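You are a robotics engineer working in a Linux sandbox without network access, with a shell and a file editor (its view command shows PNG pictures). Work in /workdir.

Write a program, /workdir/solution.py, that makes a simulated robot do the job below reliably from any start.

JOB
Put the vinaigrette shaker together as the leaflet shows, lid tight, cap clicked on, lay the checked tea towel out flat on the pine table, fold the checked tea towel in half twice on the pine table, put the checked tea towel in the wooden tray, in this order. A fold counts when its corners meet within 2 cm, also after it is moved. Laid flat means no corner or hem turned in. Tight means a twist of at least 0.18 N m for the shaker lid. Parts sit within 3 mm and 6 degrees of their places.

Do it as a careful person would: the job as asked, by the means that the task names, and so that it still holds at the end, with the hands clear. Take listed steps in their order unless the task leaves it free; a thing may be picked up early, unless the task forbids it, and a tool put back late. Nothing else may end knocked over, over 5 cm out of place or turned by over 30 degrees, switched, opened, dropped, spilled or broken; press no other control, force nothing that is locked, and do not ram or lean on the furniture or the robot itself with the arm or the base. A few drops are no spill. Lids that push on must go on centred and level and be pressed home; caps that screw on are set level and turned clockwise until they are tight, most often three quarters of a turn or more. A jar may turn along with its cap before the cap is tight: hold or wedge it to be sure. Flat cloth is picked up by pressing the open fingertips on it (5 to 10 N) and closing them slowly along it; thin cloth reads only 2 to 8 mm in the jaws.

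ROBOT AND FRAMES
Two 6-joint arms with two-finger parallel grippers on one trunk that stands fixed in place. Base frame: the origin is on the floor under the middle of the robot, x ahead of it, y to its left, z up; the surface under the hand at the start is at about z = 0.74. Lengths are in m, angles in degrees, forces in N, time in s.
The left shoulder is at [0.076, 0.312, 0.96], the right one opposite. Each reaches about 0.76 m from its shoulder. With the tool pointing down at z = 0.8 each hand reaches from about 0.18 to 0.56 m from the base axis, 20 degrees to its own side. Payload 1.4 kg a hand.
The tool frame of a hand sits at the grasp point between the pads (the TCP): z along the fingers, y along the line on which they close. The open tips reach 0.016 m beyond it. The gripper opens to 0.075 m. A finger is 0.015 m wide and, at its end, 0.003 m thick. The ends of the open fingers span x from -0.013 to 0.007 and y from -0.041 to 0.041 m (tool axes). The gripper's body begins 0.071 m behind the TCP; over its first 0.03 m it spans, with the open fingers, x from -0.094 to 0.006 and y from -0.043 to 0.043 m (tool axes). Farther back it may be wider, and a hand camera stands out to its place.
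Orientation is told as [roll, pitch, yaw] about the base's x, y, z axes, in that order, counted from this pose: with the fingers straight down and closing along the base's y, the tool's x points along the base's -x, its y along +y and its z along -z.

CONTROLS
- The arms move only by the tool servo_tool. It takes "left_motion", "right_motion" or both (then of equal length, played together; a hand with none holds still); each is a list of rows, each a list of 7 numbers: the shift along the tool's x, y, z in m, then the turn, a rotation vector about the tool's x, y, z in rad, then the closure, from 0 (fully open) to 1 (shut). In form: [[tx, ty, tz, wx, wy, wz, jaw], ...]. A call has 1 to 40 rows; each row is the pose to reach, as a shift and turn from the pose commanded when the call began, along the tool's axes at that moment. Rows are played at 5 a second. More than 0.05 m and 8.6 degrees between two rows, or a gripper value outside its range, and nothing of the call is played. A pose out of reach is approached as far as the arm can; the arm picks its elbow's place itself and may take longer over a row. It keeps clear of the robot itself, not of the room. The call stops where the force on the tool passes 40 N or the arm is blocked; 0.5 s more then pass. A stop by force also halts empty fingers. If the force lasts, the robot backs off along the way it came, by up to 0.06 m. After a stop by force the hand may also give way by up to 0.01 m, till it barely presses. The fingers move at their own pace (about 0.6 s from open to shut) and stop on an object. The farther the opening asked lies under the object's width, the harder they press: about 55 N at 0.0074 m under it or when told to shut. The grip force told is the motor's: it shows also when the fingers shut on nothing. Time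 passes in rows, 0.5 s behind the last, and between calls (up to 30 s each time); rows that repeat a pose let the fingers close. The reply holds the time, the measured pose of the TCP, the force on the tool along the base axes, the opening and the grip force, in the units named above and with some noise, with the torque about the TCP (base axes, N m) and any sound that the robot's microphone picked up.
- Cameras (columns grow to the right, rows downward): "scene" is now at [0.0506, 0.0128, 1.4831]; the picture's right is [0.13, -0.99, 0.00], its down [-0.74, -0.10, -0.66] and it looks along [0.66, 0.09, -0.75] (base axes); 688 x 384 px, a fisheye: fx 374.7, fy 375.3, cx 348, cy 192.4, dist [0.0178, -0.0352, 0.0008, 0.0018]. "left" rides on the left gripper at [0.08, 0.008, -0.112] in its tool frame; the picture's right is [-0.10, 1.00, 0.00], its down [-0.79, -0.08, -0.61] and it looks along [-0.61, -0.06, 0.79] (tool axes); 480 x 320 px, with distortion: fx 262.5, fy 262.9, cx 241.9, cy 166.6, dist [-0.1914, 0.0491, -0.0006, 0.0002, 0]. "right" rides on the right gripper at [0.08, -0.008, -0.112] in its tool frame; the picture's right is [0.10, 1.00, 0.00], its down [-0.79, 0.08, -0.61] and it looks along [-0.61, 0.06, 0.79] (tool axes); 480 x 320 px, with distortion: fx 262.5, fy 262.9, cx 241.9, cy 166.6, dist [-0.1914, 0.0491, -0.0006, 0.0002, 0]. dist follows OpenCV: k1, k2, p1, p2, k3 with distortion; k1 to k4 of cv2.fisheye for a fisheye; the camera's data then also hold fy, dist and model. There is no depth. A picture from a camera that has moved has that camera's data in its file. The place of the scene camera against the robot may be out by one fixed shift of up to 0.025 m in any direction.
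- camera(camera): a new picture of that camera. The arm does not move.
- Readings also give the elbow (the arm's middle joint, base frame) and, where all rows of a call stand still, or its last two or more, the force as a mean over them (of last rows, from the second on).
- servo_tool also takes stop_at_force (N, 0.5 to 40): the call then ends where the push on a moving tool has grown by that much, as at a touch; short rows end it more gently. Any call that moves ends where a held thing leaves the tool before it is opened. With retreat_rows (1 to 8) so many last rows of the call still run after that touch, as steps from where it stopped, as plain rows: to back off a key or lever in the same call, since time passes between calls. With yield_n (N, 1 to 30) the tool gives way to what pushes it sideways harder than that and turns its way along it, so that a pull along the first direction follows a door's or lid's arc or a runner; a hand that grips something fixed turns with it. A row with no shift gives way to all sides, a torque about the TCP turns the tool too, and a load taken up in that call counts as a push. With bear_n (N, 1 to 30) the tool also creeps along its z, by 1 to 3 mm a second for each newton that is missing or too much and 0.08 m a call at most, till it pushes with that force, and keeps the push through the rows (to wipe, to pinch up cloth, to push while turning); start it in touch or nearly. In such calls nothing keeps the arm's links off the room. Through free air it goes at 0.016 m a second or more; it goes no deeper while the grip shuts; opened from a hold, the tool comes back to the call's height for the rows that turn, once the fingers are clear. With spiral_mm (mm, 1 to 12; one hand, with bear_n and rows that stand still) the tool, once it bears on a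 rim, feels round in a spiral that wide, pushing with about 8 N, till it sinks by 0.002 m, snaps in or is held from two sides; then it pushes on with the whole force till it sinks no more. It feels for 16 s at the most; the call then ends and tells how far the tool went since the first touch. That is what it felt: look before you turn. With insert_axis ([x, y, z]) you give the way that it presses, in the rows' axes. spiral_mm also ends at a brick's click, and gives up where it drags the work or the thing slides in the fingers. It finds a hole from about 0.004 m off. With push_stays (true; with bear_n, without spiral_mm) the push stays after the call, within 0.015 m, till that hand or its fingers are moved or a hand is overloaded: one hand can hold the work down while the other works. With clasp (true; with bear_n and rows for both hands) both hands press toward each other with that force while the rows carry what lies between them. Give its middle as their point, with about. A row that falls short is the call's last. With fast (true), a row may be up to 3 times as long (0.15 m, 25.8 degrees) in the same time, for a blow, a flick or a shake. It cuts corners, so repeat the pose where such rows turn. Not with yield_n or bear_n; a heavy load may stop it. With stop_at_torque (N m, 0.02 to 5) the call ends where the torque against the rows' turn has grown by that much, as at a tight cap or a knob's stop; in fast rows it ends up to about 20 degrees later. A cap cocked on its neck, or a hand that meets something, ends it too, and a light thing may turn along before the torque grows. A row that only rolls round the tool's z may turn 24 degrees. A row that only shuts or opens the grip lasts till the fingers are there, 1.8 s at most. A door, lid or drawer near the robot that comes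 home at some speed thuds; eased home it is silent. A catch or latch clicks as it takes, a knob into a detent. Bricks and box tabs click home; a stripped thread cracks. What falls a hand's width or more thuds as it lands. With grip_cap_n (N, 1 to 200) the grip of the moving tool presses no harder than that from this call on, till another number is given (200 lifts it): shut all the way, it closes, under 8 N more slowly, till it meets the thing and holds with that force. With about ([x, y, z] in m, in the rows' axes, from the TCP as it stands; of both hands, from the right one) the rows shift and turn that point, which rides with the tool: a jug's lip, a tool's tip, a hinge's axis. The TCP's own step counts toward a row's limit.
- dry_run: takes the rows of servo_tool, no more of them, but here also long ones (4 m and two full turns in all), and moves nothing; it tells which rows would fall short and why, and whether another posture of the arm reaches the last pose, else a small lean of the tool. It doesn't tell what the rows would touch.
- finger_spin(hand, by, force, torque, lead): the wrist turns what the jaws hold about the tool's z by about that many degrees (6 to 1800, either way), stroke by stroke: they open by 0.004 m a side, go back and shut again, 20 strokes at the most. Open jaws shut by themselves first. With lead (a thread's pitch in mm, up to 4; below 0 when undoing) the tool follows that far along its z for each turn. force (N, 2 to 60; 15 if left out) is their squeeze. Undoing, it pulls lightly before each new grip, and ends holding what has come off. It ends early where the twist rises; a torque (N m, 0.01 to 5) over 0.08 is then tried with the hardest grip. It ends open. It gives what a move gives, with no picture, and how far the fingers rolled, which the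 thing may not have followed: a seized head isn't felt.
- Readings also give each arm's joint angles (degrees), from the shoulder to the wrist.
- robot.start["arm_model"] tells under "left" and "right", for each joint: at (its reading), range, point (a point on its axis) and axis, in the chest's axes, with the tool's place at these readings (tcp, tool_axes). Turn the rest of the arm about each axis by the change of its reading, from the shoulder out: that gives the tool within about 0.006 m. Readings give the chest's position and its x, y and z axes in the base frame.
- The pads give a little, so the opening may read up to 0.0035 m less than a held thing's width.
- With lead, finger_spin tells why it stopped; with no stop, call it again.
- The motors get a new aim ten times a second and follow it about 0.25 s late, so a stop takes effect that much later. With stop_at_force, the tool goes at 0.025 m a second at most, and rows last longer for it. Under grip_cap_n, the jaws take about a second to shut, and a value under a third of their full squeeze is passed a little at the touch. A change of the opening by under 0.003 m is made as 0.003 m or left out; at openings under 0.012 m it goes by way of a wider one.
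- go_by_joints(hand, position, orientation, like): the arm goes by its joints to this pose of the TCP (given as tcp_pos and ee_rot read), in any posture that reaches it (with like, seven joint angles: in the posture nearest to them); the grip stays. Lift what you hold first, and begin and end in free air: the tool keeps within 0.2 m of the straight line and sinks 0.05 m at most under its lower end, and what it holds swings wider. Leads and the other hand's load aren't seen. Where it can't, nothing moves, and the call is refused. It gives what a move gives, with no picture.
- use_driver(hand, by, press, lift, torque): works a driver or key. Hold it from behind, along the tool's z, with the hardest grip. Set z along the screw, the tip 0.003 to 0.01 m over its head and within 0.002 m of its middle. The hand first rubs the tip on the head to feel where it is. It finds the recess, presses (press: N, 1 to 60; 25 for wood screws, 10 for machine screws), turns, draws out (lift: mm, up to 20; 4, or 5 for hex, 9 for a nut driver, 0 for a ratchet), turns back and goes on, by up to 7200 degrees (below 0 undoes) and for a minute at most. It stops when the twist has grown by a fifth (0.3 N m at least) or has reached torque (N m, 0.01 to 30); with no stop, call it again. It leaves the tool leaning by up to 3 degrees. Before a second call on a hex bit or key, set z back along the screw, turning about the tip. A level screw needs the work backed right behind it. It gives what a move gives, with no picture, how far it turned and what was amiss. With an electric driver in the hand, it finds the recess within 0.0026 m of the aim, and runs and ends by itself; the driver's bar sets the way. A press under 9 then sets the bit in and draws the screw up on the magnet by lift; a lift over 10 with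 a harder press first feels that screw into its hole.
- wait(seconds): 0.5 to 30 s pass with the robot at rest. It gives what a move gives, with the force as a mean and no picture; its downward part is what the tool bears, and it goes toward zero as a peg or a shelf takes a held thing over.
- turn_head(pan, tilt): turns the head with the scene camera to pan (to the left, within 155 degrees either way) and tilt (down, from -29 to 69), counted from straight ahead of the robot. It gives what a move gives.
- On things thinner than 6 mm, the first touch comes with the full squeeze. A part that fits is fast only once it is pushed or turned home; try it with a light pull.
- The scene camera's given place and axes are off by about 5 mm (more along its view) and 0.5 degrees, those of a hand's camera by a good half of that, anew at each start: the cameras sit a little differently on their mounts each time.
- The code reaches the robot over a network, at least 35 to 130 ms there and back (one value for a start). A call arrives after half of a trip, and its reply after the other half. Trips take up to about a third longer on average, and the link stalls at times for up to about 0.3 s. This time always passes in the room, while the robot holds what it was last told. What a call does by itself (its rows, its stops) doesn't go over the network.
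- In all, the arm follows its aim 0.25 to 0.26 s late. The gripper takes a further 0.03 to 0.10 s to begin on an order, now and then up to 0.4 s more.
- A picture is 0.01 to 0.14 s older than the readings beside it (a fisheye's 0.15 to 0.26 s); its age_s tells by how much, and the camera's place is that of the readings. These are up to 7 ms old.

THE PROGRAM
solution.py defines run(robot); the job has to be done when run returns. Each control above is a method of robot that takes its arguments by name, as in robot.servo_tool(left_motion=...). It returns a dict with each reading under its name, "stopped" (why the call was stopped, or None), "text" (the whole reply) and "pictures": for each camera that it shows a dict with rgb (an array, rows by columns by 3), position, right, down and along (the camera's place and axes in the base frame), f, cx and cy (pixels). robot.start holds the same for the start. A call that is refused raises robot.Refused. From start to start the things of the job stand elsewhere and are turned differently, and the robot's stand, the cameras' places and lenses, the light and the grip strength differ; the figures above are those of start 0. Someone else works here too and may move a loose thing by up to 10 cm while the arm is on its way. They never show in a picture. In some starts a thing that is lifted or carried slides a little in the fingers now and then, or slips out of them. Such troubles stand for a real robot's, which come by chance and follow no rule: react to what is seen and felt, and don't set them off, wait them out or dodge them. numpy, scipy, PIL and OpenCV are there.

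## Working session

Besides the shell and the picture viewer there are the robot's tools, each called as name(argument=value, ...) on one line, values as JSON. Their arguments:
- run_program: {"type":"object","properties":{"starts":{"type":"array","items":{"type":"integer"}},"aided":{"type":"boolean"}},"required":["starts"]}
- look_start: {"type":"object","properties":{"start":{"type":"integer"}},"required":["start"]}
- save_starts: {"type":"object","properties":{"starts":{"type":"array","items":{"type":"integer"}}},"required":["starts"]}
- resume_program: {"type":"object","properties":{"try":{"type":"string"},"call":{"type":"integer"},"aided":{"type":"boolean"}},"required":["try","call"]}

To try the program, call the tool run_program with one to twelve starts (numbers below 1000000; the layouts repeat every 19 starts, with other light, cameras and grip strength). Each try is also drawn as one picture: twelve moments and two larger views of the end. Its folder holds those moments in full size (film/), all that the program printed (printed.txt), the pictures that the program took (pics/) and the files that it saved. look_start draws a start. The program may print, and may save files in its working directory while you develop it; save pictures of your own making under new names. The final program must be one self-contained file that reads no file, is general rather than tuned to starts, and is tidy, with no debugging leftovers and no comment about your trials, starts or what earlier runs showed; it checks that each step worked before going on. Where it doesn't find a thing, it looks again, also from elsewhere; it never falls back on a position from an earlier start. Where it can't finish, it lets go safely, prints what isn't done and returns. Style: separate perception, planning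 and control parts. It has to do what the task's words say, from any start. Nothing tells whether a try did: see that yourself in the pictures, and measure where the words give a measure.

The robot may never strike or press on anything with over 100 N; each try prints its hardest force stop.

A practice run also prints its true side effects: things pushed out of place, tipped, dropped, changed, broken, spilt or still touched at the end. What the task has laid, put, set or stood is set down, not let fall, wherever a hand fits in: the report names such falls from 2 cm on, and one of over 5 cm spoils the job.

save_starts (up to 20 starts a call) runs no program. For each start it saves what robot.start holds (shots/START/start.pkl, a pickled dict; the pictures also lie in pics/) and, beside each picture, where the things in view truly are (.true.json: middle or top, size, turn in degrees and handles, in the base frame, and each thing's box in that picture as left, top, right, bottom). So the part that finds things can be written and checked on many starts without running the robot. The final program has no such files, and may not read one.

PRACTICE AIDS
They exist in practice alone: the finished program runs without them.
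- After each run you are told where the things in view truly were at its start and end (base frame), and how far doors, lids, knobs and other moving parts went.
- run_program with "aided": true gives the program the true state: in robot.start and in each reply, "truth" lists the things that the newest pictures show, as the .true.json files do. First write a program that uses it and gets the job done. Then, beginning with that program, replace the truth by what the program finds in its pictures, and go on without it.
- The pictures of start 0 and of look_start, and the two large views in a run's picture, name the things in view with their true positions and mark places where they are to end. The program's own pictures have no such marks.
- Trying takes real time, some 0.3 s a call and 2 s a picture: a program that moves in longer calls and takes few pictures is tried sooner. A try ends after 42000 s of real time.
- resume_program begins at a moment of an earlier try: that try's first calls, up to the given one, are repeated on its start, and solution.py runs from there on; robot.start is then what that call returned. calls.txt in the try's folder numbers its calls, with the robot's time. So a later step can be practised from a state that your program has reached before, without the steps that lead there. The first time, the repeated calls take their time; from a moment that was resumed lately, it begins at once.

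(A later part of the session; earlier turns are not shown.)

View /workdir/view/a.png

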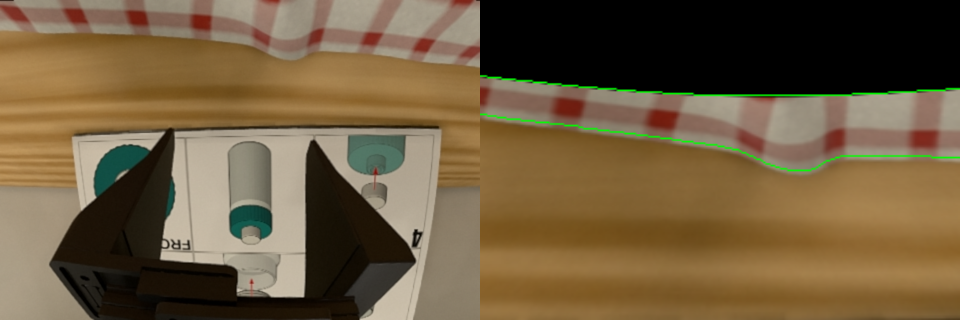

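```bash
cd /workdir/dev; wc -l src/*; cat src/60_towel.py
```

```text
   216 src/10_geometry.py
   257 src/20_view.py
   104 src/22_calibration.py
    70 src/23_layout.py
   401 src/24_parts.py
   250 src/26_cloth.py
   340 src/30_planning.py
   301 src/32_cloth_planning.py
   275 src/40_control.py
    37 src/50_job.py
   359 src/52_shaker.py
   424 src/60_towel.py
   208 src/62_folds.py
    71 src/64_stow.py
  3313 total


def fingertips(arm):
    return arm.pose.to_base(TIPS)


class ClothHandler:
    """Pinches, carries and lets go of cloth."""

    EMPTY = 0.0003

    def __init__(self, rig, layout, parts):
        self.rig, self.layout = rig, layout
        self.room = Room(layout, parts, heap=False)
        self.grips = {}

    def survey(self):
        return Cloth(self.rig.look(), self.layout)

    def glance(self, arm, point):
        return Cloth(self.rig.look(arm), self.layout, patch(point))

    def close_look(self, point, way=-UP):
        """The cloth about a point, seen by the nearer hand that can get there."""
        for arm in sorted(self.rig.arms, key=lambda arm: norm(point - arm.chain.base)):
            if pose := plan_view(self.rig.arms, arm, point, self.room, way):
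                self.rig.travel(arm, pose, 0.87, hold=3, gap=WIDEST)
                keep("close", point, way, arm.name)  #DBG
                return self.glance(arm, point)
        raise Trouble("no hand gets a close view of the towel")

    def hover(self, poses):
        """Brings the open hands over {arm: Pose}, to where their cameras have a good view."""
        self.rig.follow({arm: [overhead(arm, pose.shifted(vec(0, 0.06 * arm.side, 0))), overhead(arm, pose, pose.p[2] + 0.065)]
                         for arm, pose in poses.items()}, hold=3, gap=WIDEST, grip_cap_n=200)

    def press(self, poses, force):
        """Sets the fingertips down at {arm: Pose}. Returns how far over these they came to rest."""
        pushes, low = dict.fromkeys(poses, 0.0), {arm: pose.raised(0.004) for arm, pose in poses.items()}
        self.rig.straight(low, pace=0.006, free=False)
        for _ in range(7):
            light = [arm for arm in poses if arm.force[2] < force - 2]
            if not light:
                break
            for arm in light:
                pushes[arm] += min(force - arm.force[2], 4 if arm.force[2] < 3 else 7)
            self.rig.follow({arm: [low[arm]] for arm in light}, least=2, push={arm: -UP * pushes[arm] for arm in light}, free=False)
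        trace("pressed", [(mm(a.pose.p - p.p), round(a.force[2], 1)) for a, p in poses.items()])  #DBG
        return {arm: arm.pose.p[2] - pose.p[2] for arm, pose in poses.items()}

    def press_on(self, poses, gap, force, within=0.0025):
        """The same for open hands that hover, and are first brought to within so much of their places."""
        high = {arm: pose.raised(0.02) for arm, pose in poses.items()}
        self.rig.straight(high, pace=0.015, gap=gap)
        self.rig.settle(high, within=within, tries=4)
        return self.press(poses, force)

    def level(self, arms, gap):
        """Tips the pressing hands till both fingers of each bear."""
        bounds, last = {arm: [-math.inf, math.inf] for arm in arms}, dict.fromkeys(arms, 0)
        log = {arm: [] for arm in arms}  #DBG
        for _ in range(9):
            goals = {}
            for arm in arms:
                axes, roll = arm.pose.R, math.degrees(arm.pose.R[2, 1])
                lever = (arm.torque - np.cross(axes @ TIPS, arm.force)) @ unit(np.cross(axes[:, 1], UP)) / max(arm.force[2], 3)
                log[arm].append(mm(lever))  #DBG
                if abs(lever) > 0.22 * gap:
                    way, bounds[arm][int(lever < 0)] = np.sign(lever), roll
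                    step = np.clip((bounds[arm][int(lever > 0)] - roll) * way / 2, 0.2, 0.8 * min(2 * abs(lever) / gap, 1) ** 2 + 0.1)
                    goals[arm], last[arm] = rolled(arm.target, way * (step + 0.3 * (way != last[arm]))), way
            if not goals:
                break
            self.rig.nudge(goals)
        trace("level", list(log.values()))  #DBG

    def work_jaws(self, goals, gap, rows):
        """Opens or shuts the fingers on cloth while the hands go to {arm: Pose}.

        Cloth that gives in the jaws ends a call as if it had been dropped, so the call is taken up again.
        """
        push, before = {arm: arm.load for arm in goals}, {arm: (arm.goal, arm.course, arm.load) for arm in goals}
        for _ in range(4):
            with contextlib.suppress(Dropped):
                return self.rig.follow({arm: [pose] for arm, pose in goals.items()}, gap=gap, push=push, least=rows, hold=3, free=False)
            for arm in goals:
                arm.gap, (arm.goal, arm.course, arm.load), rows = arm.opening, before[arm], 2
            with contextlib.suppress(Dropped):
                self.rig.play({arm: [Step(arm.goal, arm.gap, arm.load)] for arm in goals}, free=False)

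    def pinch(self, inwards, sags, advance=0.0):
        """Shuts the pressing fingers along the cloth and lifts them clear.

        {arm: bearing} leads into the cloth; the hands may advance that way as they shut.
        """
        self.work_jaws({arm: arm.target.shifted(heading(inward) * advance) for arm, inward in inwards.items()}, 0, rows=3)
        self.rig.straight({arm: arm.pose.raised(0.006) for arm in inwards}, pace=0.01)
        self.grips.update({arm: Grip(station_of(arm), inward, sags[arm]) for arm, inward in inwards.items()})
        trace("pinched", [(a.name, a.opening, round(yaw_of(a.pose)), round(angle_between(a.pose.R[:, 2], -UP)), towel_held(a)) for a in inwards])  #DBG
        self.check_grips()

    def approach(self, poses):
        """Hovers over {arm: Pose}. A hand that holds the towel leans out of the way."""
        if None in poses.values():
            raise Trouble("the towel's edge is out of reach")
        for holder, (arm, pose) in itertools.product(self.grips, poses.items()):
            self.rig.straight({holder: giving_way(self.rig.arms, holder, arm, [pose, overhead(arm, pose, pose.p[2] + 0.065)])}, pace=0.012)
        self.hover(poses)

    def press_ridges(self, sheet, ridges, gap):
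        """Sets the open fingers down for {arm: Ridge}, after a close look at each place. Returns what `pinch` takes."""
        inwards = {arm: sheet.yaw + ridge.inward for arm, ridge in ridges.items()}
        points = {arm: sheet.at(*ridge.spot) + heading(inwards[arm]) * ridge.inset for arm, ridge in ridges.items()}
        poses = {arm: plan_ridge(arm, points[arm], inwards[arm], self.room, gap, ridge.pitch, ridge.leeway)
                 for arm, ridge in ridges.items()}
        self.approach(poses)
        for arm, ridge in ridges.items():
            cloth, inward = self.glance(arm, points[arm]), heading(inwards[arm])
            seen = sheet.seen_again(ridge.spot, cloth)
            beyond = None if seen is None else cloth.edge_offset(seen, heading(inwards[arm] + 90), -inward, (-0.02, 0.02), 0.03)
            trace("ridge", arm.name, None if seen is None else mm(seen - sheet.at(*ridge.spot)), beyond and mm(beyond))  #DBG
            if seen is None:
                raise Trouble("the towel is not where it was")
            poses[arm] = poses[arm].shifted(seen + inward * (ridge.inset - (beyond or 0)) - points[arm])
        sags = self.press_on(poses, gap, 10, 0.0015)
        self.level(poses, gap)
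        return inwards, sags

    def smooth_out(self, goals, gap):
        """Opens the pressing fingers while the hands go to {arm: Pose}, which flattens the ridges that they had pinched up."""
        self.work_jaws(goals, gap, rows=8)
        self.rig.relax(*goals)
        self.release(*goals, gap=gap)

    def pat(self, corners, puller=None):
        """Turns {arm: Corner} down. The fingers stay off the cloth on their way, as they would drag it along.

        A `puller` then draws its corner outward while the other hand keeps pressing.
        """
        strokes = {arm: stroke for arm, corner in corners.items() if (stroke := plan_stroke(self.rig.arms, arm, corner, self.room, 0.008))}
        if not strokes:
            return
        self.rig.follow({arm: [overhead(arm, stroke[0], 0.86), stroke[0].raised(0.025)] for arm, stroke in strokes.items()}, gap=0.008)
        sags = self.press({arm: stroke[0] for arm, stroke in strokes.items()}, 5)
        self.rig.follow({arm: [pose.raised(max(sags[arm], -0.002)) for pose in stroke[1:-1]] for arm, stroke in strokes.items()}, pace=0.008)
        self.press({arm: stroke[-1] for arm, stroke in strokes.items()}, 7)
        if puller and len(strokes) > 1:
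            routes = {arm: [arm.target.shifted(-0.02 * corners[arm].inward * (arm is puller))] for arm in strokes}
            if puller.margin(routes[puller][0]) > 1:
                self.rig.follow(routes, pace=0.004, push={arm: arm.load for arm in strokes}, free=False)
                trace("pulled", [(mm(a.pose.p - a.target.p), a.force) for a in strokes])  #DBG
                self.rig.relax(*strokes)
        self.rig.straight({arm: arm.target.raised(0.02) for arm in strokes}, pace=0.012, hold=0)
        self.rig.straight({arm: overhead(arm, stroke[0], 0.86) for arm, stroke in strokes.items()}, hold=0)
        trace("patted", [arm.name for arm in strokes])  #DBG

    def check_grips(self):
        for arm in self.grips:
            if arm.opening < self.EMPTY:
                raise Dropped(f"the {arm.name} hand has no hold on the towel")

    def carry(self, ways, pace=0.025, **options):
        """Takes the fingertips together along {arm: [Station]}, and goes on if the cloth only gave in the jaws."""
        routes = plan_carry(self.rig.arms, ways)
        trace("carry", round(min(arm_gap(self.rig.arms, dict(zip(routes, ps))) for ps in zip(*routes.values())), 3), [(max(round(angle_between(p.R[:, 2], -UP)) for p in r), round(angle_between(r[-1].R[:, 2], -UP)), round(yaw_of(r[-1])), round(1000 * norm(r[-1].to_base(TIPS) - ways[a][-1].point))) for a, r in routes.items()])  #DBG
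        for _ in range(3):
            with contextlib.suppress(Dropped):
                self.rig.follow(routes, pace=pace, **options)
                break
            self.check_grips()
            reached = np.argmin(sum(norm(np.array([pose.p for pose in route]) - arm.pose.p) for arm, route in routes.items()))
            routes = {arm: route[reached:] for arm, route in routes.items()}
        self.check_grips()

    def release(self, *arms, gap=0.045):
        """Opens the fingers and takes them up over everything."""
        for arm in arms:
            self.grips.pop(arm, None)
        self.work_jaws({arm: arm.target for arm in arms}, gap, rows=5)
        self.rig.straight({arm: overhead(arm, arm.target, arm.target.p[2] + 0.05) for arm in arms}, pace=0.012, hold=0)
        self.rig.straight({arm: overhead(arm, arm.target.shifted(vec(0, 0.04 * arm.side, 0))) for arm in arms}, hold=0)

    def put_down(self, *arms):
        """Lowers what the hands hold onto whatever lies under them and lets go."""
        heights = ndimage.maximum_filter(self.layout.heights * ~self.layout.leaflet, 19)
        stations = {arm: station_of(arm) for arm in arms}
        for station in stations.values():
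            station.point[2] = TABLE + 0.018 + self.layout.at(station.point[None], heights)[0]
        self.rig.follow(plan_carry(self.rig.arms, {arm: [station] for arm, station in stations.items()}), pace=0.02)
        self.release(*arms)

    def free_hands(self):
        """Sets the towel down in the middle of the bare pine, if it is held, and parks the hands."""
        self.grips = {arm: grip for arm, grip in self.grips.items() if arm.opening >= self.EMPTY}
        with contextlib.suppress(Trouble):
            if idle := [arm for arm in self.rig.arms if arm not in self.grips]:
                self.release(*idle)
                park(self.rig, *idle)
            if self.grips:
                self.carry(plan_setting_down(self.layout, {arm: station_of(arm) for arm in self.grips}))
                self.put_down(*self.grips)
        if self.grips:
            self.release(*self.grips)
        park(self.rig)


class Spreader(ClothHandler):
    """Opens the towel out and lays it flat, with a long hem toward the robot.

    `side` tells in which direction the hands go as they lay cloth down, or which long hem is meant.
    """

    AWAY, BACK = 1, -1
    INSET, PULL = 0.02, 3
    HELD_INSET, GATHERED = 0.032, 0.046

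    def __init__(self, rig, layout, parts):
        super().__init__(rig, layout, parts)
        self.place = plan_spread(layout)
        self.depths = 0.195, self.place.centre[0] + room_beyond(layout, self.place)

    @staticmethod
    def gap_for(corner):
        return 0.042 if corner.sound else 0.052

    def corner_pose(self, arm, corner, facing, inset=INSET):
        """The pose astride a corner, as near to its tip as the hand can get; or None."""
        poses = (plan_pinch(self.rig.arms, arm, corner.tip + corner.inward * (inset + deeper), astride(corner, facing),
                            self.room, self.gap_for(corner)) for deeper in (0, 0.012, 0.025))
        return next(filter(None, poses), None)

    def take_corners(self, corners, facing, inset=INSET):
        """Pinches {arm: Corner}, after a close look at each. A hand that misses tries again, farther in."""
        poses = {arm: self.corner_pose(arm, corner, facing, inset) for arm, corner in corners.items()}
        if None in poses.values():
            raise Trouble("a corner of the towel is out of reach")
        self.hover(poses)
        for arm, corner in corners.items():
            cloth = self.glance(arm, corner.tip)
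            seen = cloth.corner_near(corner, 0.025) or cloth.corner_toward(-corner.inward, corner.tip, 0.07)
            trace("corner", arm.name, round(corner.angle), corner.sound, seen and (round(seen.angle), mm(seen.tip - corner.tip), near_truth(seen.tip)))  #DBG
            if seen is None:
                raise Trouble("the towel is not where it was")
            corners = {**corners, arm: replace(corner, tip=seen.tip, inward=seen.inward if seen.angle < 110 else corner.inward)}
            poses[arm] = self.corner_pose(arm, corners[arm], facing, inset) or poses[arm]
        gap = max(map(self.gap_for, corners.values()))
        sags = self.press_on(poses, gap, 8)
        self.level([arm for arm in corners if corners[arm].sound], gap)
        try:
            self.pinch({arm: bearing(corner.inward) for arm, corner in corners.items()}, sags)
        except Dropped:
            if inset > self.INSET + 0.012:
                raise
            missed = {arm: corner for arm, corner in corners.items() if arm.opening < self.EMPTY}
            self.release(*missed)
            self.take_corners(missed, facing, inset + 0.007)

    def span(self):
        return norm(fingertips(self.rig.left) - fingertips(self.rig.right))

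    def station(self, arm, along, height, span, trailing):
        """A hand's station over the towel's place. Its corner points at the other's, and `trailing` degrees away from the robot."""
        station = self.grips[arm].station(self.place.at(along, arm.side * span / 2, TABLE + height), self.place.yaw - arm.side * (90 - trailing))
        return Station(vec(np.clip(station.point[0], *self.depths), station.point[1:]), np.clip(station.yaw, -95, 95), UPRIGHT)

    def pull(self, force):
        return {arm: heading(self.place.yaw + 90 * arm.side) * force for arm in self.rig.arms}

    def abreast(self, stations, span, trailing, pull=0, **options):
        """Takes both hands, `span` apart, through (along, height) stations."""
        self.carry({arm: [self.station(arm, *station, span, trailing) for station in stations] for arm in self.rig.arms},
                   push=self.pull(pull), **options)

    def stretch(self, station, trailing):
        """Lifts the towel and moves the hands apart till it holds them back. Returns its length between them."""
        span = self.span() - 0.015
        self.carry({arm: [replace(station_of(arm), point=at_height(fingertips(arm), max(fingertips(arm)[2], TABLE + 0.12)))]
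                    for arm in self.rig.arms}, hold=0)
        for wanted in np.arange(span, 0.68, 0.02):
            self.abreast([station], wanted, trailing, free=wanted == span)
            tension = -np.mean([arm.force @ way for arm, way in self.pull(1).items()])
            if tension > self.PULL and wanted > span:
                trace("stretched", span, wanted, self.span(), tension, towel_truth(self.rig.look() and None))  #DBG
                return self.span() - 0.001 * (tension - self.PULL)
        raise Dropped("the towel does not come taut between the hands")

    def trail(self):
        """Hangs the towel from the right hand and trails it over the table. Returns its lowest corner."""
        right, y, lower = self.rig.right, min(self.place.centre[1] + 0.17, 0.07), 0
        start = station_of(right)
        self.carry({right: [replace(start, point=at_height(start.point, 0.9) + vec(0.2 * (0.4 - start.point[0]), 0, 0))]}, hold=0)
        for last in (False, False, True):
            self.carry({right: [Station(vec(0.42, y - 0.06, 1.12), 20, UPRIGHT), Station(vec(0.4, y, 1.37 - lower), 30, UPRIGHT)]}, hold=6)
            self.carry({right: [Station(vec(0.4, y - aside, z - lower), yaw, UPRIGHT)
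                                for aside, z, yaw in ((0.1, 1.31, 0), (0.3, 1.17, -40), (0.52, 1.0, -70))]})
            tip = self.survey().corner_toward(heading(90))
            trace("trailed", tip and (tip.tip, round(tip.angle), near_truth(tip.tip)))  #DBG
            if tip is None:
                raise Dropped("the towel does not trail on the table")
            if (last or tip.angle < 115) and self.corner_pose(self.rig.left, tip, False):
                return tip
            lower = np.clip(lower + 0.9 * (y - 0.2 - tip.tip[1]), 0, 0.14)
        raise Trouble("the towel's lowest corner is out of reach")

    def show(self, side):
        """Lays out the towel, which hangs doubled between the hands, so that the corner of one half shows."""
        way = [(side * along - 0.008, height) for along, height in ((-0.165, 0.35), (-0.02, 0.225), (0.06, 0.16), (0.133, 0.08))]
        self.abreast(way, self.stretch(way[0], 0) - 0.004, 0, 1)
        cloth = self.survey()
        trace("shown", side, [(round(c.angle), c.sound, mm(norm(c.tip - fingertips(self.rig.right))), near_truth(c.tip, 0.03)) for c in cloth.corners if c.tip[0] * side < 0.4 * side])  #DBG
        return cloth

    def open_out(self, cloth, *hints):
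        """From any heap: hangs the towel by a corner and takes the lowest one too, so that a third one shows.

        If the two are opposite corners, one hand changes over to the third and the towel is laid out.
        """
        (left, right), upper = self.rig.arms, 0
        first = next((corner for corner in [*hints, *first_corners(cloth)] if self.corner_pose(right, corner, False)), None)
        if first is None:
            raise Trouble("the towel is out of reach")
        self.take_corners({right: first}, False if first.sound else None)
        self.take_corners({left: self.trail()}, False)
        for side in (self.AWAY, self.BACK):
            cloth, held = self.show(side), {arm: fingertips(arm) for arm in self.rig.arms}
            if self.span() < 0.5:
                break
            upper = upper_half(cloth, *held.values()) if side == self.AWAY else -upper
            if third := third_corner(cloth, held, upper):
                self.put_down(third[0])
                self.take_corners(dict([third]), side == self.BACK)
                return self.lay_out(-side, 0.02)
        self.put_down(left, right)

    def hem(self, cloth, side, blunt=False):
        """The corners, by hand, at the ends of a long hem; None unless both are sound, or may be `blunt`."""
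        ways = {arm: heading(self.place.yaw + arm.side * (90 - 45 * side)) for arm in self.rig.arms}
        corners = {arm: cloth.corner_toward(way) for arm, way in ways.items()}
        if not all(corner and (corner.sound or blunt) for corner in corners.values()) or len(cloth.top.points) < (75 if blunt else 35):
            return None
        corners = {arm: corner if corner.sound else replace(corner, inward=-ways[arm]) for arm, corner in corners.items()}
        length = norm(np.subtract(*(cloth.top.spot(corner.tip) for corner in corners.values())))
        across = corners[self.rig.left].tip - corners[self.rig.right].tip
        trace("hem", side, blunt, mm(length), mm(norm(across)), round(bearing(across)), [(round(c.angle), near_truth(c.tip)) for c in corners.values()])  #DBG
        return corners if (10.5 if blunt else 11.8) * CHECK < length < 13.2 * CHECK and abs(bearing(across) - 90) < 30 else None

    def lay_out(self, side, doubt=0.008):
        """Hangs the towel from the held corners and lays it out.

        The hands part as they open, so that no finger pushes slack into a hem. Beside the board they stay in the air.
        """
        arms, trailing, drop = self.rig.arms, -45 * side, self.place.size[0] - self.HELD_INSET
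        *way, end = [(side * (drop - self.place.size[0] / 2 + ahead), height) for ahead, height in laying(drop, 0.03, doubt)]
        span = self.stretch((way[0][0] + 0.05 * side, drop + 0.02), trailing)
        self.abreast(way[:1], span, trailing, self.PULL, hold=5)
        spy("hang")  #DBG
        ends = {arm: self.station(arm, *end, span, trailing) for arm in arms}
        parting = {arm: heading(self.place.yaw + arm.side * (90 + trailing))
                   * np.clip(self.layout.tray.distance(ends[arm].point) - 0.035, 0, self.GATHERED / 2) for arm in arms}
        pressing = [arm for arm in arms if self.layout.board.distance(ends[arm].point) > 0.05]
        for arm in arms:
            ends[arm].point[2] += 0 if arm in pressing else BOARD_HEIGHT + 0.002
            ends[arm] = plan_landing(arms, arm, ends[arm], parting[arm], self.room)
        self.carry({arm: [replace(self.station(arm, *station, span, trailing), lean=ends[arm].lean) for station in way[1:]] + [ends[arm]]
                    for arm in arms}, 0.016, push=self.pull(self.PULL))
        spy("landed")  #DBG
        if pressing:
            self.press({arm: arm.target.raised(-end[1]) for arm in pressing}, 7)
        self.smooth_out({arm: arm.target.shifted(parting[arm]) for arm in arms}, self.GATHERED)

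    def lay_again(self, cloth, side):
        """Takes a long hem, by choice the one on this side, and lays the towel out anew. Returns which, or 0 if none shows."""
        for blunt, each in itertools.product((False, True), (side, -side)):
            if corners := self.hem(cloth, each, blunt):
                self.take_corners(corners, each == self.AWAY)
                trace("pass", each, "blunt" if blunt else "astride")  #DBG
                self.lay_out(each)
                return each
        return 0

    def smooth(self, sheet):
        """Turns the corners down and draws each diagonal taut."""
        for far, near in itertools.permutations(self.rig.arms):
            self.pat({near: sheet.corner(self.BACK, near.side), far: sheet.corner(self.AWAY, far.side)}, far)

    def open_sheet(self, cloth):
        """The towel as a Sheet if most of it lies open with a long hem toward the robot, or else None."""
        if len(cloth.top.points) < 60:
            return None
        sheet = Sheet(cloth, self.place.yaw)
        trace("flat?", len(sheet.weave.points), mm(sheet.size), mm(sheet.sides()), mm(sheet.raggedness()), [int(c.sound) for c in cloth.corners], round(sheet.yaw), mm(sheet.at(-sheet.size[0] / 2, 0)[0]), *sides())  #DBG
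        return sheet if 0.28 < sheet.size[0] < 0.39 and sheet.size[1] > 0.42 and abs(sheet.yaw) < 25 else None

    def lies_well(self, sheet):
        """Whether the sheet has its full size and lies within reach for folding."""
        return ((sheet.size > (0.345, 0.485)).all() and (sheet.sides() > (0.335, 0.475)).all()
                and -0.012 < sheet.at(-sheet.size[0] / 2, 0)[0] - NEAREST_HEM < 0.03 and abs(sheet.yaw) < 12)

    def spread(self, *hints, rounds=40):
        """Lays the towel out till it lies flat, and returns it as a Sheet. `hints` are corners known to be its own."""
        side, passes, patted = self.BACK, 0, False
        for count in range(rounds):
            cloth = self.survey()
            trace("laid", count, towel_truth()); mark(f"laid{count}", self)  #DBG
            sheet = self.open_sheet(cloth)
            ready = sheet is not None and self.lies_well(sheet)
            if ready and patted and sheet.raggedness() < 0.014:
                return sheet
            patted = ready and not patted
            try:
                if patted:
                    self.smooth(sheet)
                elif passes < 5 and (side := self.lay_again(cloth, -side)):
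                    passes += 1
                else:
                    side, passes = self.BACK, 0
                    self.open_out(cloth, *hints * (count == 0))
                park(self.rig)
            except Trouble as trouble:
                print(f"While laying the towel out: {trouble}.")
                trace("TROUBLE", trouble)  #DBG
                side, passes = -side, passes + 1
                self.free_hands()
        raise Trouble("the towel does not come to lie flat")
```

```bash
cd /workdir/dev; cat src/62_folds.py
```

```text
class FirstFold(ClothHandler):
    """Halves the towel by lifting it along its middle, so that both halves hang, and laying it down again."""

    WAY, PULL = 80, 2.5

    def take_middle(self, sheet):
        """Pinches the middles of the long hems. Returns the length between the hands."""
        for arm, aside in zip(self.rig.arms, (-0.001, -0.004)):
            ridge = Ridge(vec(-arm.side * sheet.size[0] / 2, aside), 90 - 90 * arm.side)
            self.pinch(*self.press_ridges(sheet, {arm: ridge}, 0.06))
        return norm((fingertips(self.rig.left) - fingertips(self.rig.right))[:2])

    def lift(self, height):
        starts = {arm: station_of(arm) for arm in self.rig.arms}
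        across = unit(at_height(starts[self.rig.left].point - starts[self.rig.right].point, 0))
        for level, pace in ((0.03, 0.008), (height, 0.02)):
            self.carry({arm: [replace(start, point=at_height(start.point, TABLE + level + self.grips[arm].sag))]
                        for arm, start in starts.items()}, pace, hold=0, push={arm: across * arm.side * self.PULL for arm in starts})

    def lay(self, span, drop):
        """Lays both hanging halves out toward the board. The fingers end pointing back at them."""
        crease, along = vec(0.41, min(lane(self.layout)[1] - 0.06, 0.06), TABLE), heading(self.WAY)
        stations = laying(drop, 0.025, 0.015)
        stations[0] = stations[0][0], drop + 0.045
        outward = {arm: heading(self.WAY + 90 * arm.side) for arm in self.rig.arms}
        ways = {arm: [self.grips[arm].station(crease + way * span / 2 + along * ahead + UP * height, bearing(-way),
                                              -along * np.interp(height, (0.02, 0.1), (40, 0))) for ahead, height in stations]
                for arm, way in outward.items()}
        push = {arm: way * self.PULL for arm, way in outward.items()}
        self.carry({arm: way[:1] for arm, way in ways.items()}, 0.02, hold=5, push=push)
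        self.carry({arm: way[1:] for arm, way in ways.items()}, 0.012, push=push)

    def leave_crease(self):
        """Lets go of the crease and wipes it over."""
        arms = self.rig.arms
        self.rig.relax(*arms)
        self.grips.clear()
        self.work_jaws({arm: arm.target for arm in arms}, 0.02, rows=4)
        self.carry({arm: [replace(station_of(arm), point=station_of(arm).point + heading(self.WAY) * 0.05)] for arm in arms}, 0.012)
        self.release(*arms, gap=0.02)
        park(self.rig)

    def fold(self, sheet):
        """Folds the flat sheet and returns the halved one."""
        span, drop = self.take_middle(sheet), sheet.half(1) - 0.022
        self.lift(drop + 0.045)
        self.lay(span, drop)
        self.leave_crease()
        return Sheet(self.survey(), 0)


class SecondFold(ClothHandler):
    """Halves the towel again: hangs it by its near end, lays the far end down and brings the held end over it.

    A pinch from above would shift the two loose layers against each other, so the right hand takes them by their faces.
    """

    RUCK, BITE, FLAP = 0.115, 0.01, 0.02
    GATHER, SCOOP_GAP = 0.018, 0.034
    PINCH_GAP, PINCHED, PINCH_INSET = 0.04, 0.044, 0.014
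    TRAY_ROOM, PULL = 0.15, 2

    def raise_ruck(self, sheet):
        """Gathers a ruck across the sheet, near its end and clear of the tray. Returns the place of its mouth."""
        (left, right), along = self.rig.arms, self.RUCK - sheet.size[0] / 2
        self.press_ridges(sheet, {right: Ridge(vec(along, -sheet.size[1] / 2), 90, 0.025, 13, 6),
                                  left: Ridge(vec(along, sheet.size[1] / 2), -90, 0.016, 10)}, 0.074)
        corner = sheet.corner(-1, -1).tip
        shift = vec(0.006, max(lane(self.layout)[0] + 0.13 - corner[1], 0), 0)
        self.work_jaws({arm: arm.target.shifted(shift) for arm in self.rig.arms}, 0.074 - self.GATHER, rows=4 + round(shift[1] / 0.008))
        guess = at_height(fingertips(right) - heading(sheet.yaw + 90) * 0.025, TABLE)
        self.rig.straight({right: right.pose.raised(0.008)}, pace=0.006, hold=0)
        self.rig.straight({right: right.target.shifted(UP * 0.028 - heading(sheet.yaw + 90) * 0.02)}, pace=0.012, hold=3, gap=WIDEST)
        mouth = find_mouth(self.rig.look(right), guess, sheet.yaw)
        return guess if mouth is None else mouth

    def flap(self, yaw):
        """How far the corner that the right hand has reached under stands out beside its fingertips."""
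        tips = fingertips(self.rig.right)
        cloth = self.glance(self.rig.right, tips)
        corner = cloth.tip_toward(heading(yaw + 205), tips, 0.1)
        if corner is None:
            raise Trouble("the towel is not where it was")
        trace("flap", mm(cloth.raised(corner.tip, tips[2] - 0.004) - tips), near_truth(tips, 0.1), level=0)  #DBG
        return (tips - cloth.raised(corner.tip, tips[2] - 0.004)) @ heading(yaw)

    def reach_under(self, mouth, yaw):
        """Slides a fingertip over the table into the ruck, aslant so that it does not dig in. Returns how high the table read."""
        right, along, across = self.rig.right, heading(yaw), heading(yaw + 90)
        start = scooping(mouth - across * 0.012, yaw, self.SCOOP_GAP)
        self.rig.straight({right: start.shifted(UP * 0.03 - across * 0.01)}, hold=0)
        sag = self.press_on({right: start}, self.SCOOP_GAP, 4.5, 0.003)[right]
        astray = (right.pose.p - start.p) @ along
        trace("landed", mm(right.pose.p - start.p), right.force, level=0)  #DBG
        spy("mouth", right)  #DBG
        way = heading(yaw + 118 + np.clip(astray / 0.0003, -12, 18))
        for step, push in ((0, 0.8 * way - 2 * UP), (0.016, 1.5 * (way - UP))):
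            self.rig.straight({right: right.pose.shifted(way * step / (way @ across))}, pace=0.005, least=2, push={right: push},
                              free=False, stop_at_force=15)
            trace("skim", mm(right.pose.p - start.p), right.force, level=0)  #DBG
        spy("in", right)  #DBG
        return sag

    def run_to_corners(self, mouth, sag, yaw):
        """Runs the finger along under the hems to their corners, and shuts the hand."""
        right, along, across = self.rig.right, heading(yaw), heading(yaw + 90)
        places = [mouth + across * inside - along * back + UP * (sag + height)
                  for inside, back, height in ((0.018, 0.012, 0.003), (0.022, self.RUCK - 0.045, 0.005))]
        self.rig.straight({right: scooping(places[0], yaw, self.SCOOP_GAP)}, pace=0.005, hold=0, free=False)
        self.rig.straight({right: scooping(places[1], yaw, 0.018)}, pace=0.005, gap=0.018, hold=3)
        for _ in range(3):
            if (rest := self.flap(yaw) - self.FLAP) < 0.005:
                break
            self.rig.straight({right: right.target.shifted((0.1 * across - along) * min(rest, 0.025))}, pace=0.005, hold=3)
        self.work_jaws({right: right.target.shifted(-right.target.R[:, 1] * 0.004)}, 0, rows=4)
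        self.grips[right] = Grip(station_of(right), yaw, sag)
        self.check_grips()

    def pinch_crease(self, corner, yaw):
        """Takes the near end of the first crease with the left hand."""
        left = self.rig.left
        self.rig.relax(left)
        self.rig.straight({left: left.target.raised(0.04)}, pace=0.012, hold=0)
        inside = heading(yaw) * (self.PINCHED - self.PINCH_GAP / 2) - heading(yaw + 90) * self.PINCH_INSET
        pose = plan_ridge(left, corner + inside, yaw - 90, self.room, self.PINCH_GAP, 10, 22)
        if pose is None:
            raise Trouble("the towel's edge is out of reach")
        self.rig.straight({left: overhead(left, pose, pose.p[2] + 0.065)}, hold=3, gap=WIDEST)
        seen = self.glance(left, corner).corner_toward(heading(yaw + 135), corner, 0.06)
        if seen is None:
            raise Trouble("the towel is not where it was")
        sags = self.press_on({left: pose.shifted(seen.tip - corner)}, self.PINCH_GAP, 9)
        self.level([left], self.PINCH_GAP)
        self.pinch({left: yaw}, sags)

    def sweep(self, corner, yaw, way, pace, hold=3):
        """Takes the held edge along a way of (distance from a corner, height, slope at which the cloth leaves it)."""
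        (left, right), along, across = self.rig.arms, heading(yaw), heading(yaw + 90)
        ways = {left: [], right: []}
        for (ahead, height, slope), arm in itertools.product(way, ways):
            inward = rotation(across * slope) @ along
            point = corner + along * ahead + UP * height + inward * self.spots[arm][0] + across * self.spots[arm][1]
            station = self.grips[arm].station(point, yaw)
            ways[arm].append(station.toward(Station(station.point, yaw - 90, heading(yaw + 85) * 70), slope / 90 * (arm is right)))
        self.carry(ways, pace, hold=hold, push={arm: across * arm.side * self.PULL for arm in ways})

    def lay_lower_half(self):
        """Hangs the towel and lays its far end out. Returns the corner of its loose hems and the bearing of these."""
        low, high = lane(self.layout)
        place = vec(0.31, min(low + self.TRAY_ROOM + 0.03, high - 0.27), TABLE)
        for _ in range(3):
            self.sweep(place, 0, [(-0.04, 0.385, 90)], 0.025, hold=5)
            spy("hanging"); trace("hangs", *uv(0))  #DBG
            self.sweep(place, 0, [(-0.035, 0.347, 90), (0.01, 0.323, 90), (0.12, 0.275, 90), (0.245, 0.18, 90), (0.2, 0.176, 90)], 0.016)
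            cloth = self.survey()
            ends = [cloth.corner_toward(heading(way)) for way in (135, -135)]
            trace("lower", [(e.sound, round(e.angle), mm(e.tip - place), near_truth(e.tip)) for e in ends if e])  #DBG
            if all(end and end.sound for end in ends) and abs(norm(ends[0].tip - ends[1].tip) - USUAL_TOWEL[1] / 2) < 0.02:
                return ends[1].tip, bearing(ends[0].tip - ends[1].tip) - 90
        raise Trouble("the towel's far end does not lie down flat")

    def lay_upper_half(self, corner, yaw):
        """Lays the held end on the other, and again with the crease elsewhere till their corners meet."""
        right, rise = self.rig.right, 0.011
        for _ in range(4):
            self.sweep(corner, yaw, folding_over(rise), 0.012)
            edge = fingertips(right) - heading(yaw) * self.spots[right][0] - heading(yaw + 90) * self.BITE
            lower = self.glance(right, edge).tip_toward(heading(yaw - 120), edge, 0.07)
            if lower is None:
                raise Trouble("the towel is not where it was")
            corner, jut, aside = lower.tip, (edge - lower.tip) @ heading(yaw), (edge - lower.tip) @ heading(yaw + 90)
            trace("over", mm(rise), mm((jut, aside)), "true", two(yaw), level=0)  #DBG
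            if abs(jut) < 0.005 and abs(aside) < 0.006:
                return
            rise += jut / 1.6
            self.sweep(corner, yaw, [(0.06, 0.08, 32), (0.13, 0.135, 72)], 0.016, hold=0)
        raise Trouble("the corners of the second fold do not come to meet")

    def leave_end(self, yaw):
        """The left hand opens toward the edge, so that its ridge unfolds, and the right one slips out sideways."""
        left, right = self.rig.arms
        self.rig.relax(left, right)
        self.grips.clear()
        self.work_jaws({right: right.target.raised(0.003)}, 0.014, rows=3)
        self.rig.straight({right: right.target.shifted(heading(yaw - 90) * 0.04 + UP * 0.005)}, pace=0.006, hold=0)
        self.work_jaws({left: left.target.shifted(-heading(yaw) * self.PINCH_GAP / 2)}, self.PINCH_GAP, rows=6)
        self.release(left, right, gap=self.PINCH_GAP)
        park(self.rig)

    def take_end(self, sheet):
        left, right = self.rig.arms
        mouth = self.raise_ruck(sheet)
        self.run_to_corners(mouth, self.reach_under(mouth, sheet.yaw), sheet.yaw)
        self.spots = {right: (self.flap(sheet.yaw), self.BITE), left: (self.PINCHED, 2 * sheet.half(1) - self.PINCH_INSET)}
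        self.pinch_crease(at_height(fingertips(left), TABLE) + rotation(UP * sheet.yaw) @ vec(0.015 - self.RUCK, 0.016, 0), sheet.yaw)
        mark("held2", self); keep("spots", list(self.spots.values()), sheet.yaw)  #DBG
        corner = at_height(fingertips(left), TABLE) - rotation(UP * sheet.yaw) @ vec(self.PINCH_GAP / 2, self.spots[left][1], 0)
        self.sweep(corner, sheet.yaw, [(0, 0.06, 25), (0.04, 0.16, 90), (0.04, 0.27, 90)], 0.02, hold=0)

    def fold(self, sheet):
        """Folds the halved sheet and returns the quartered one, with its axis running from the corners to the new crease."""
        self.take_end(sheet)
        corner, yaw = self.lay_lower_half()
        self.lay_upper_half(corner, yaw)
        self.leave_end(yaw)
        return Sheet(self.survey(), yaw)
```

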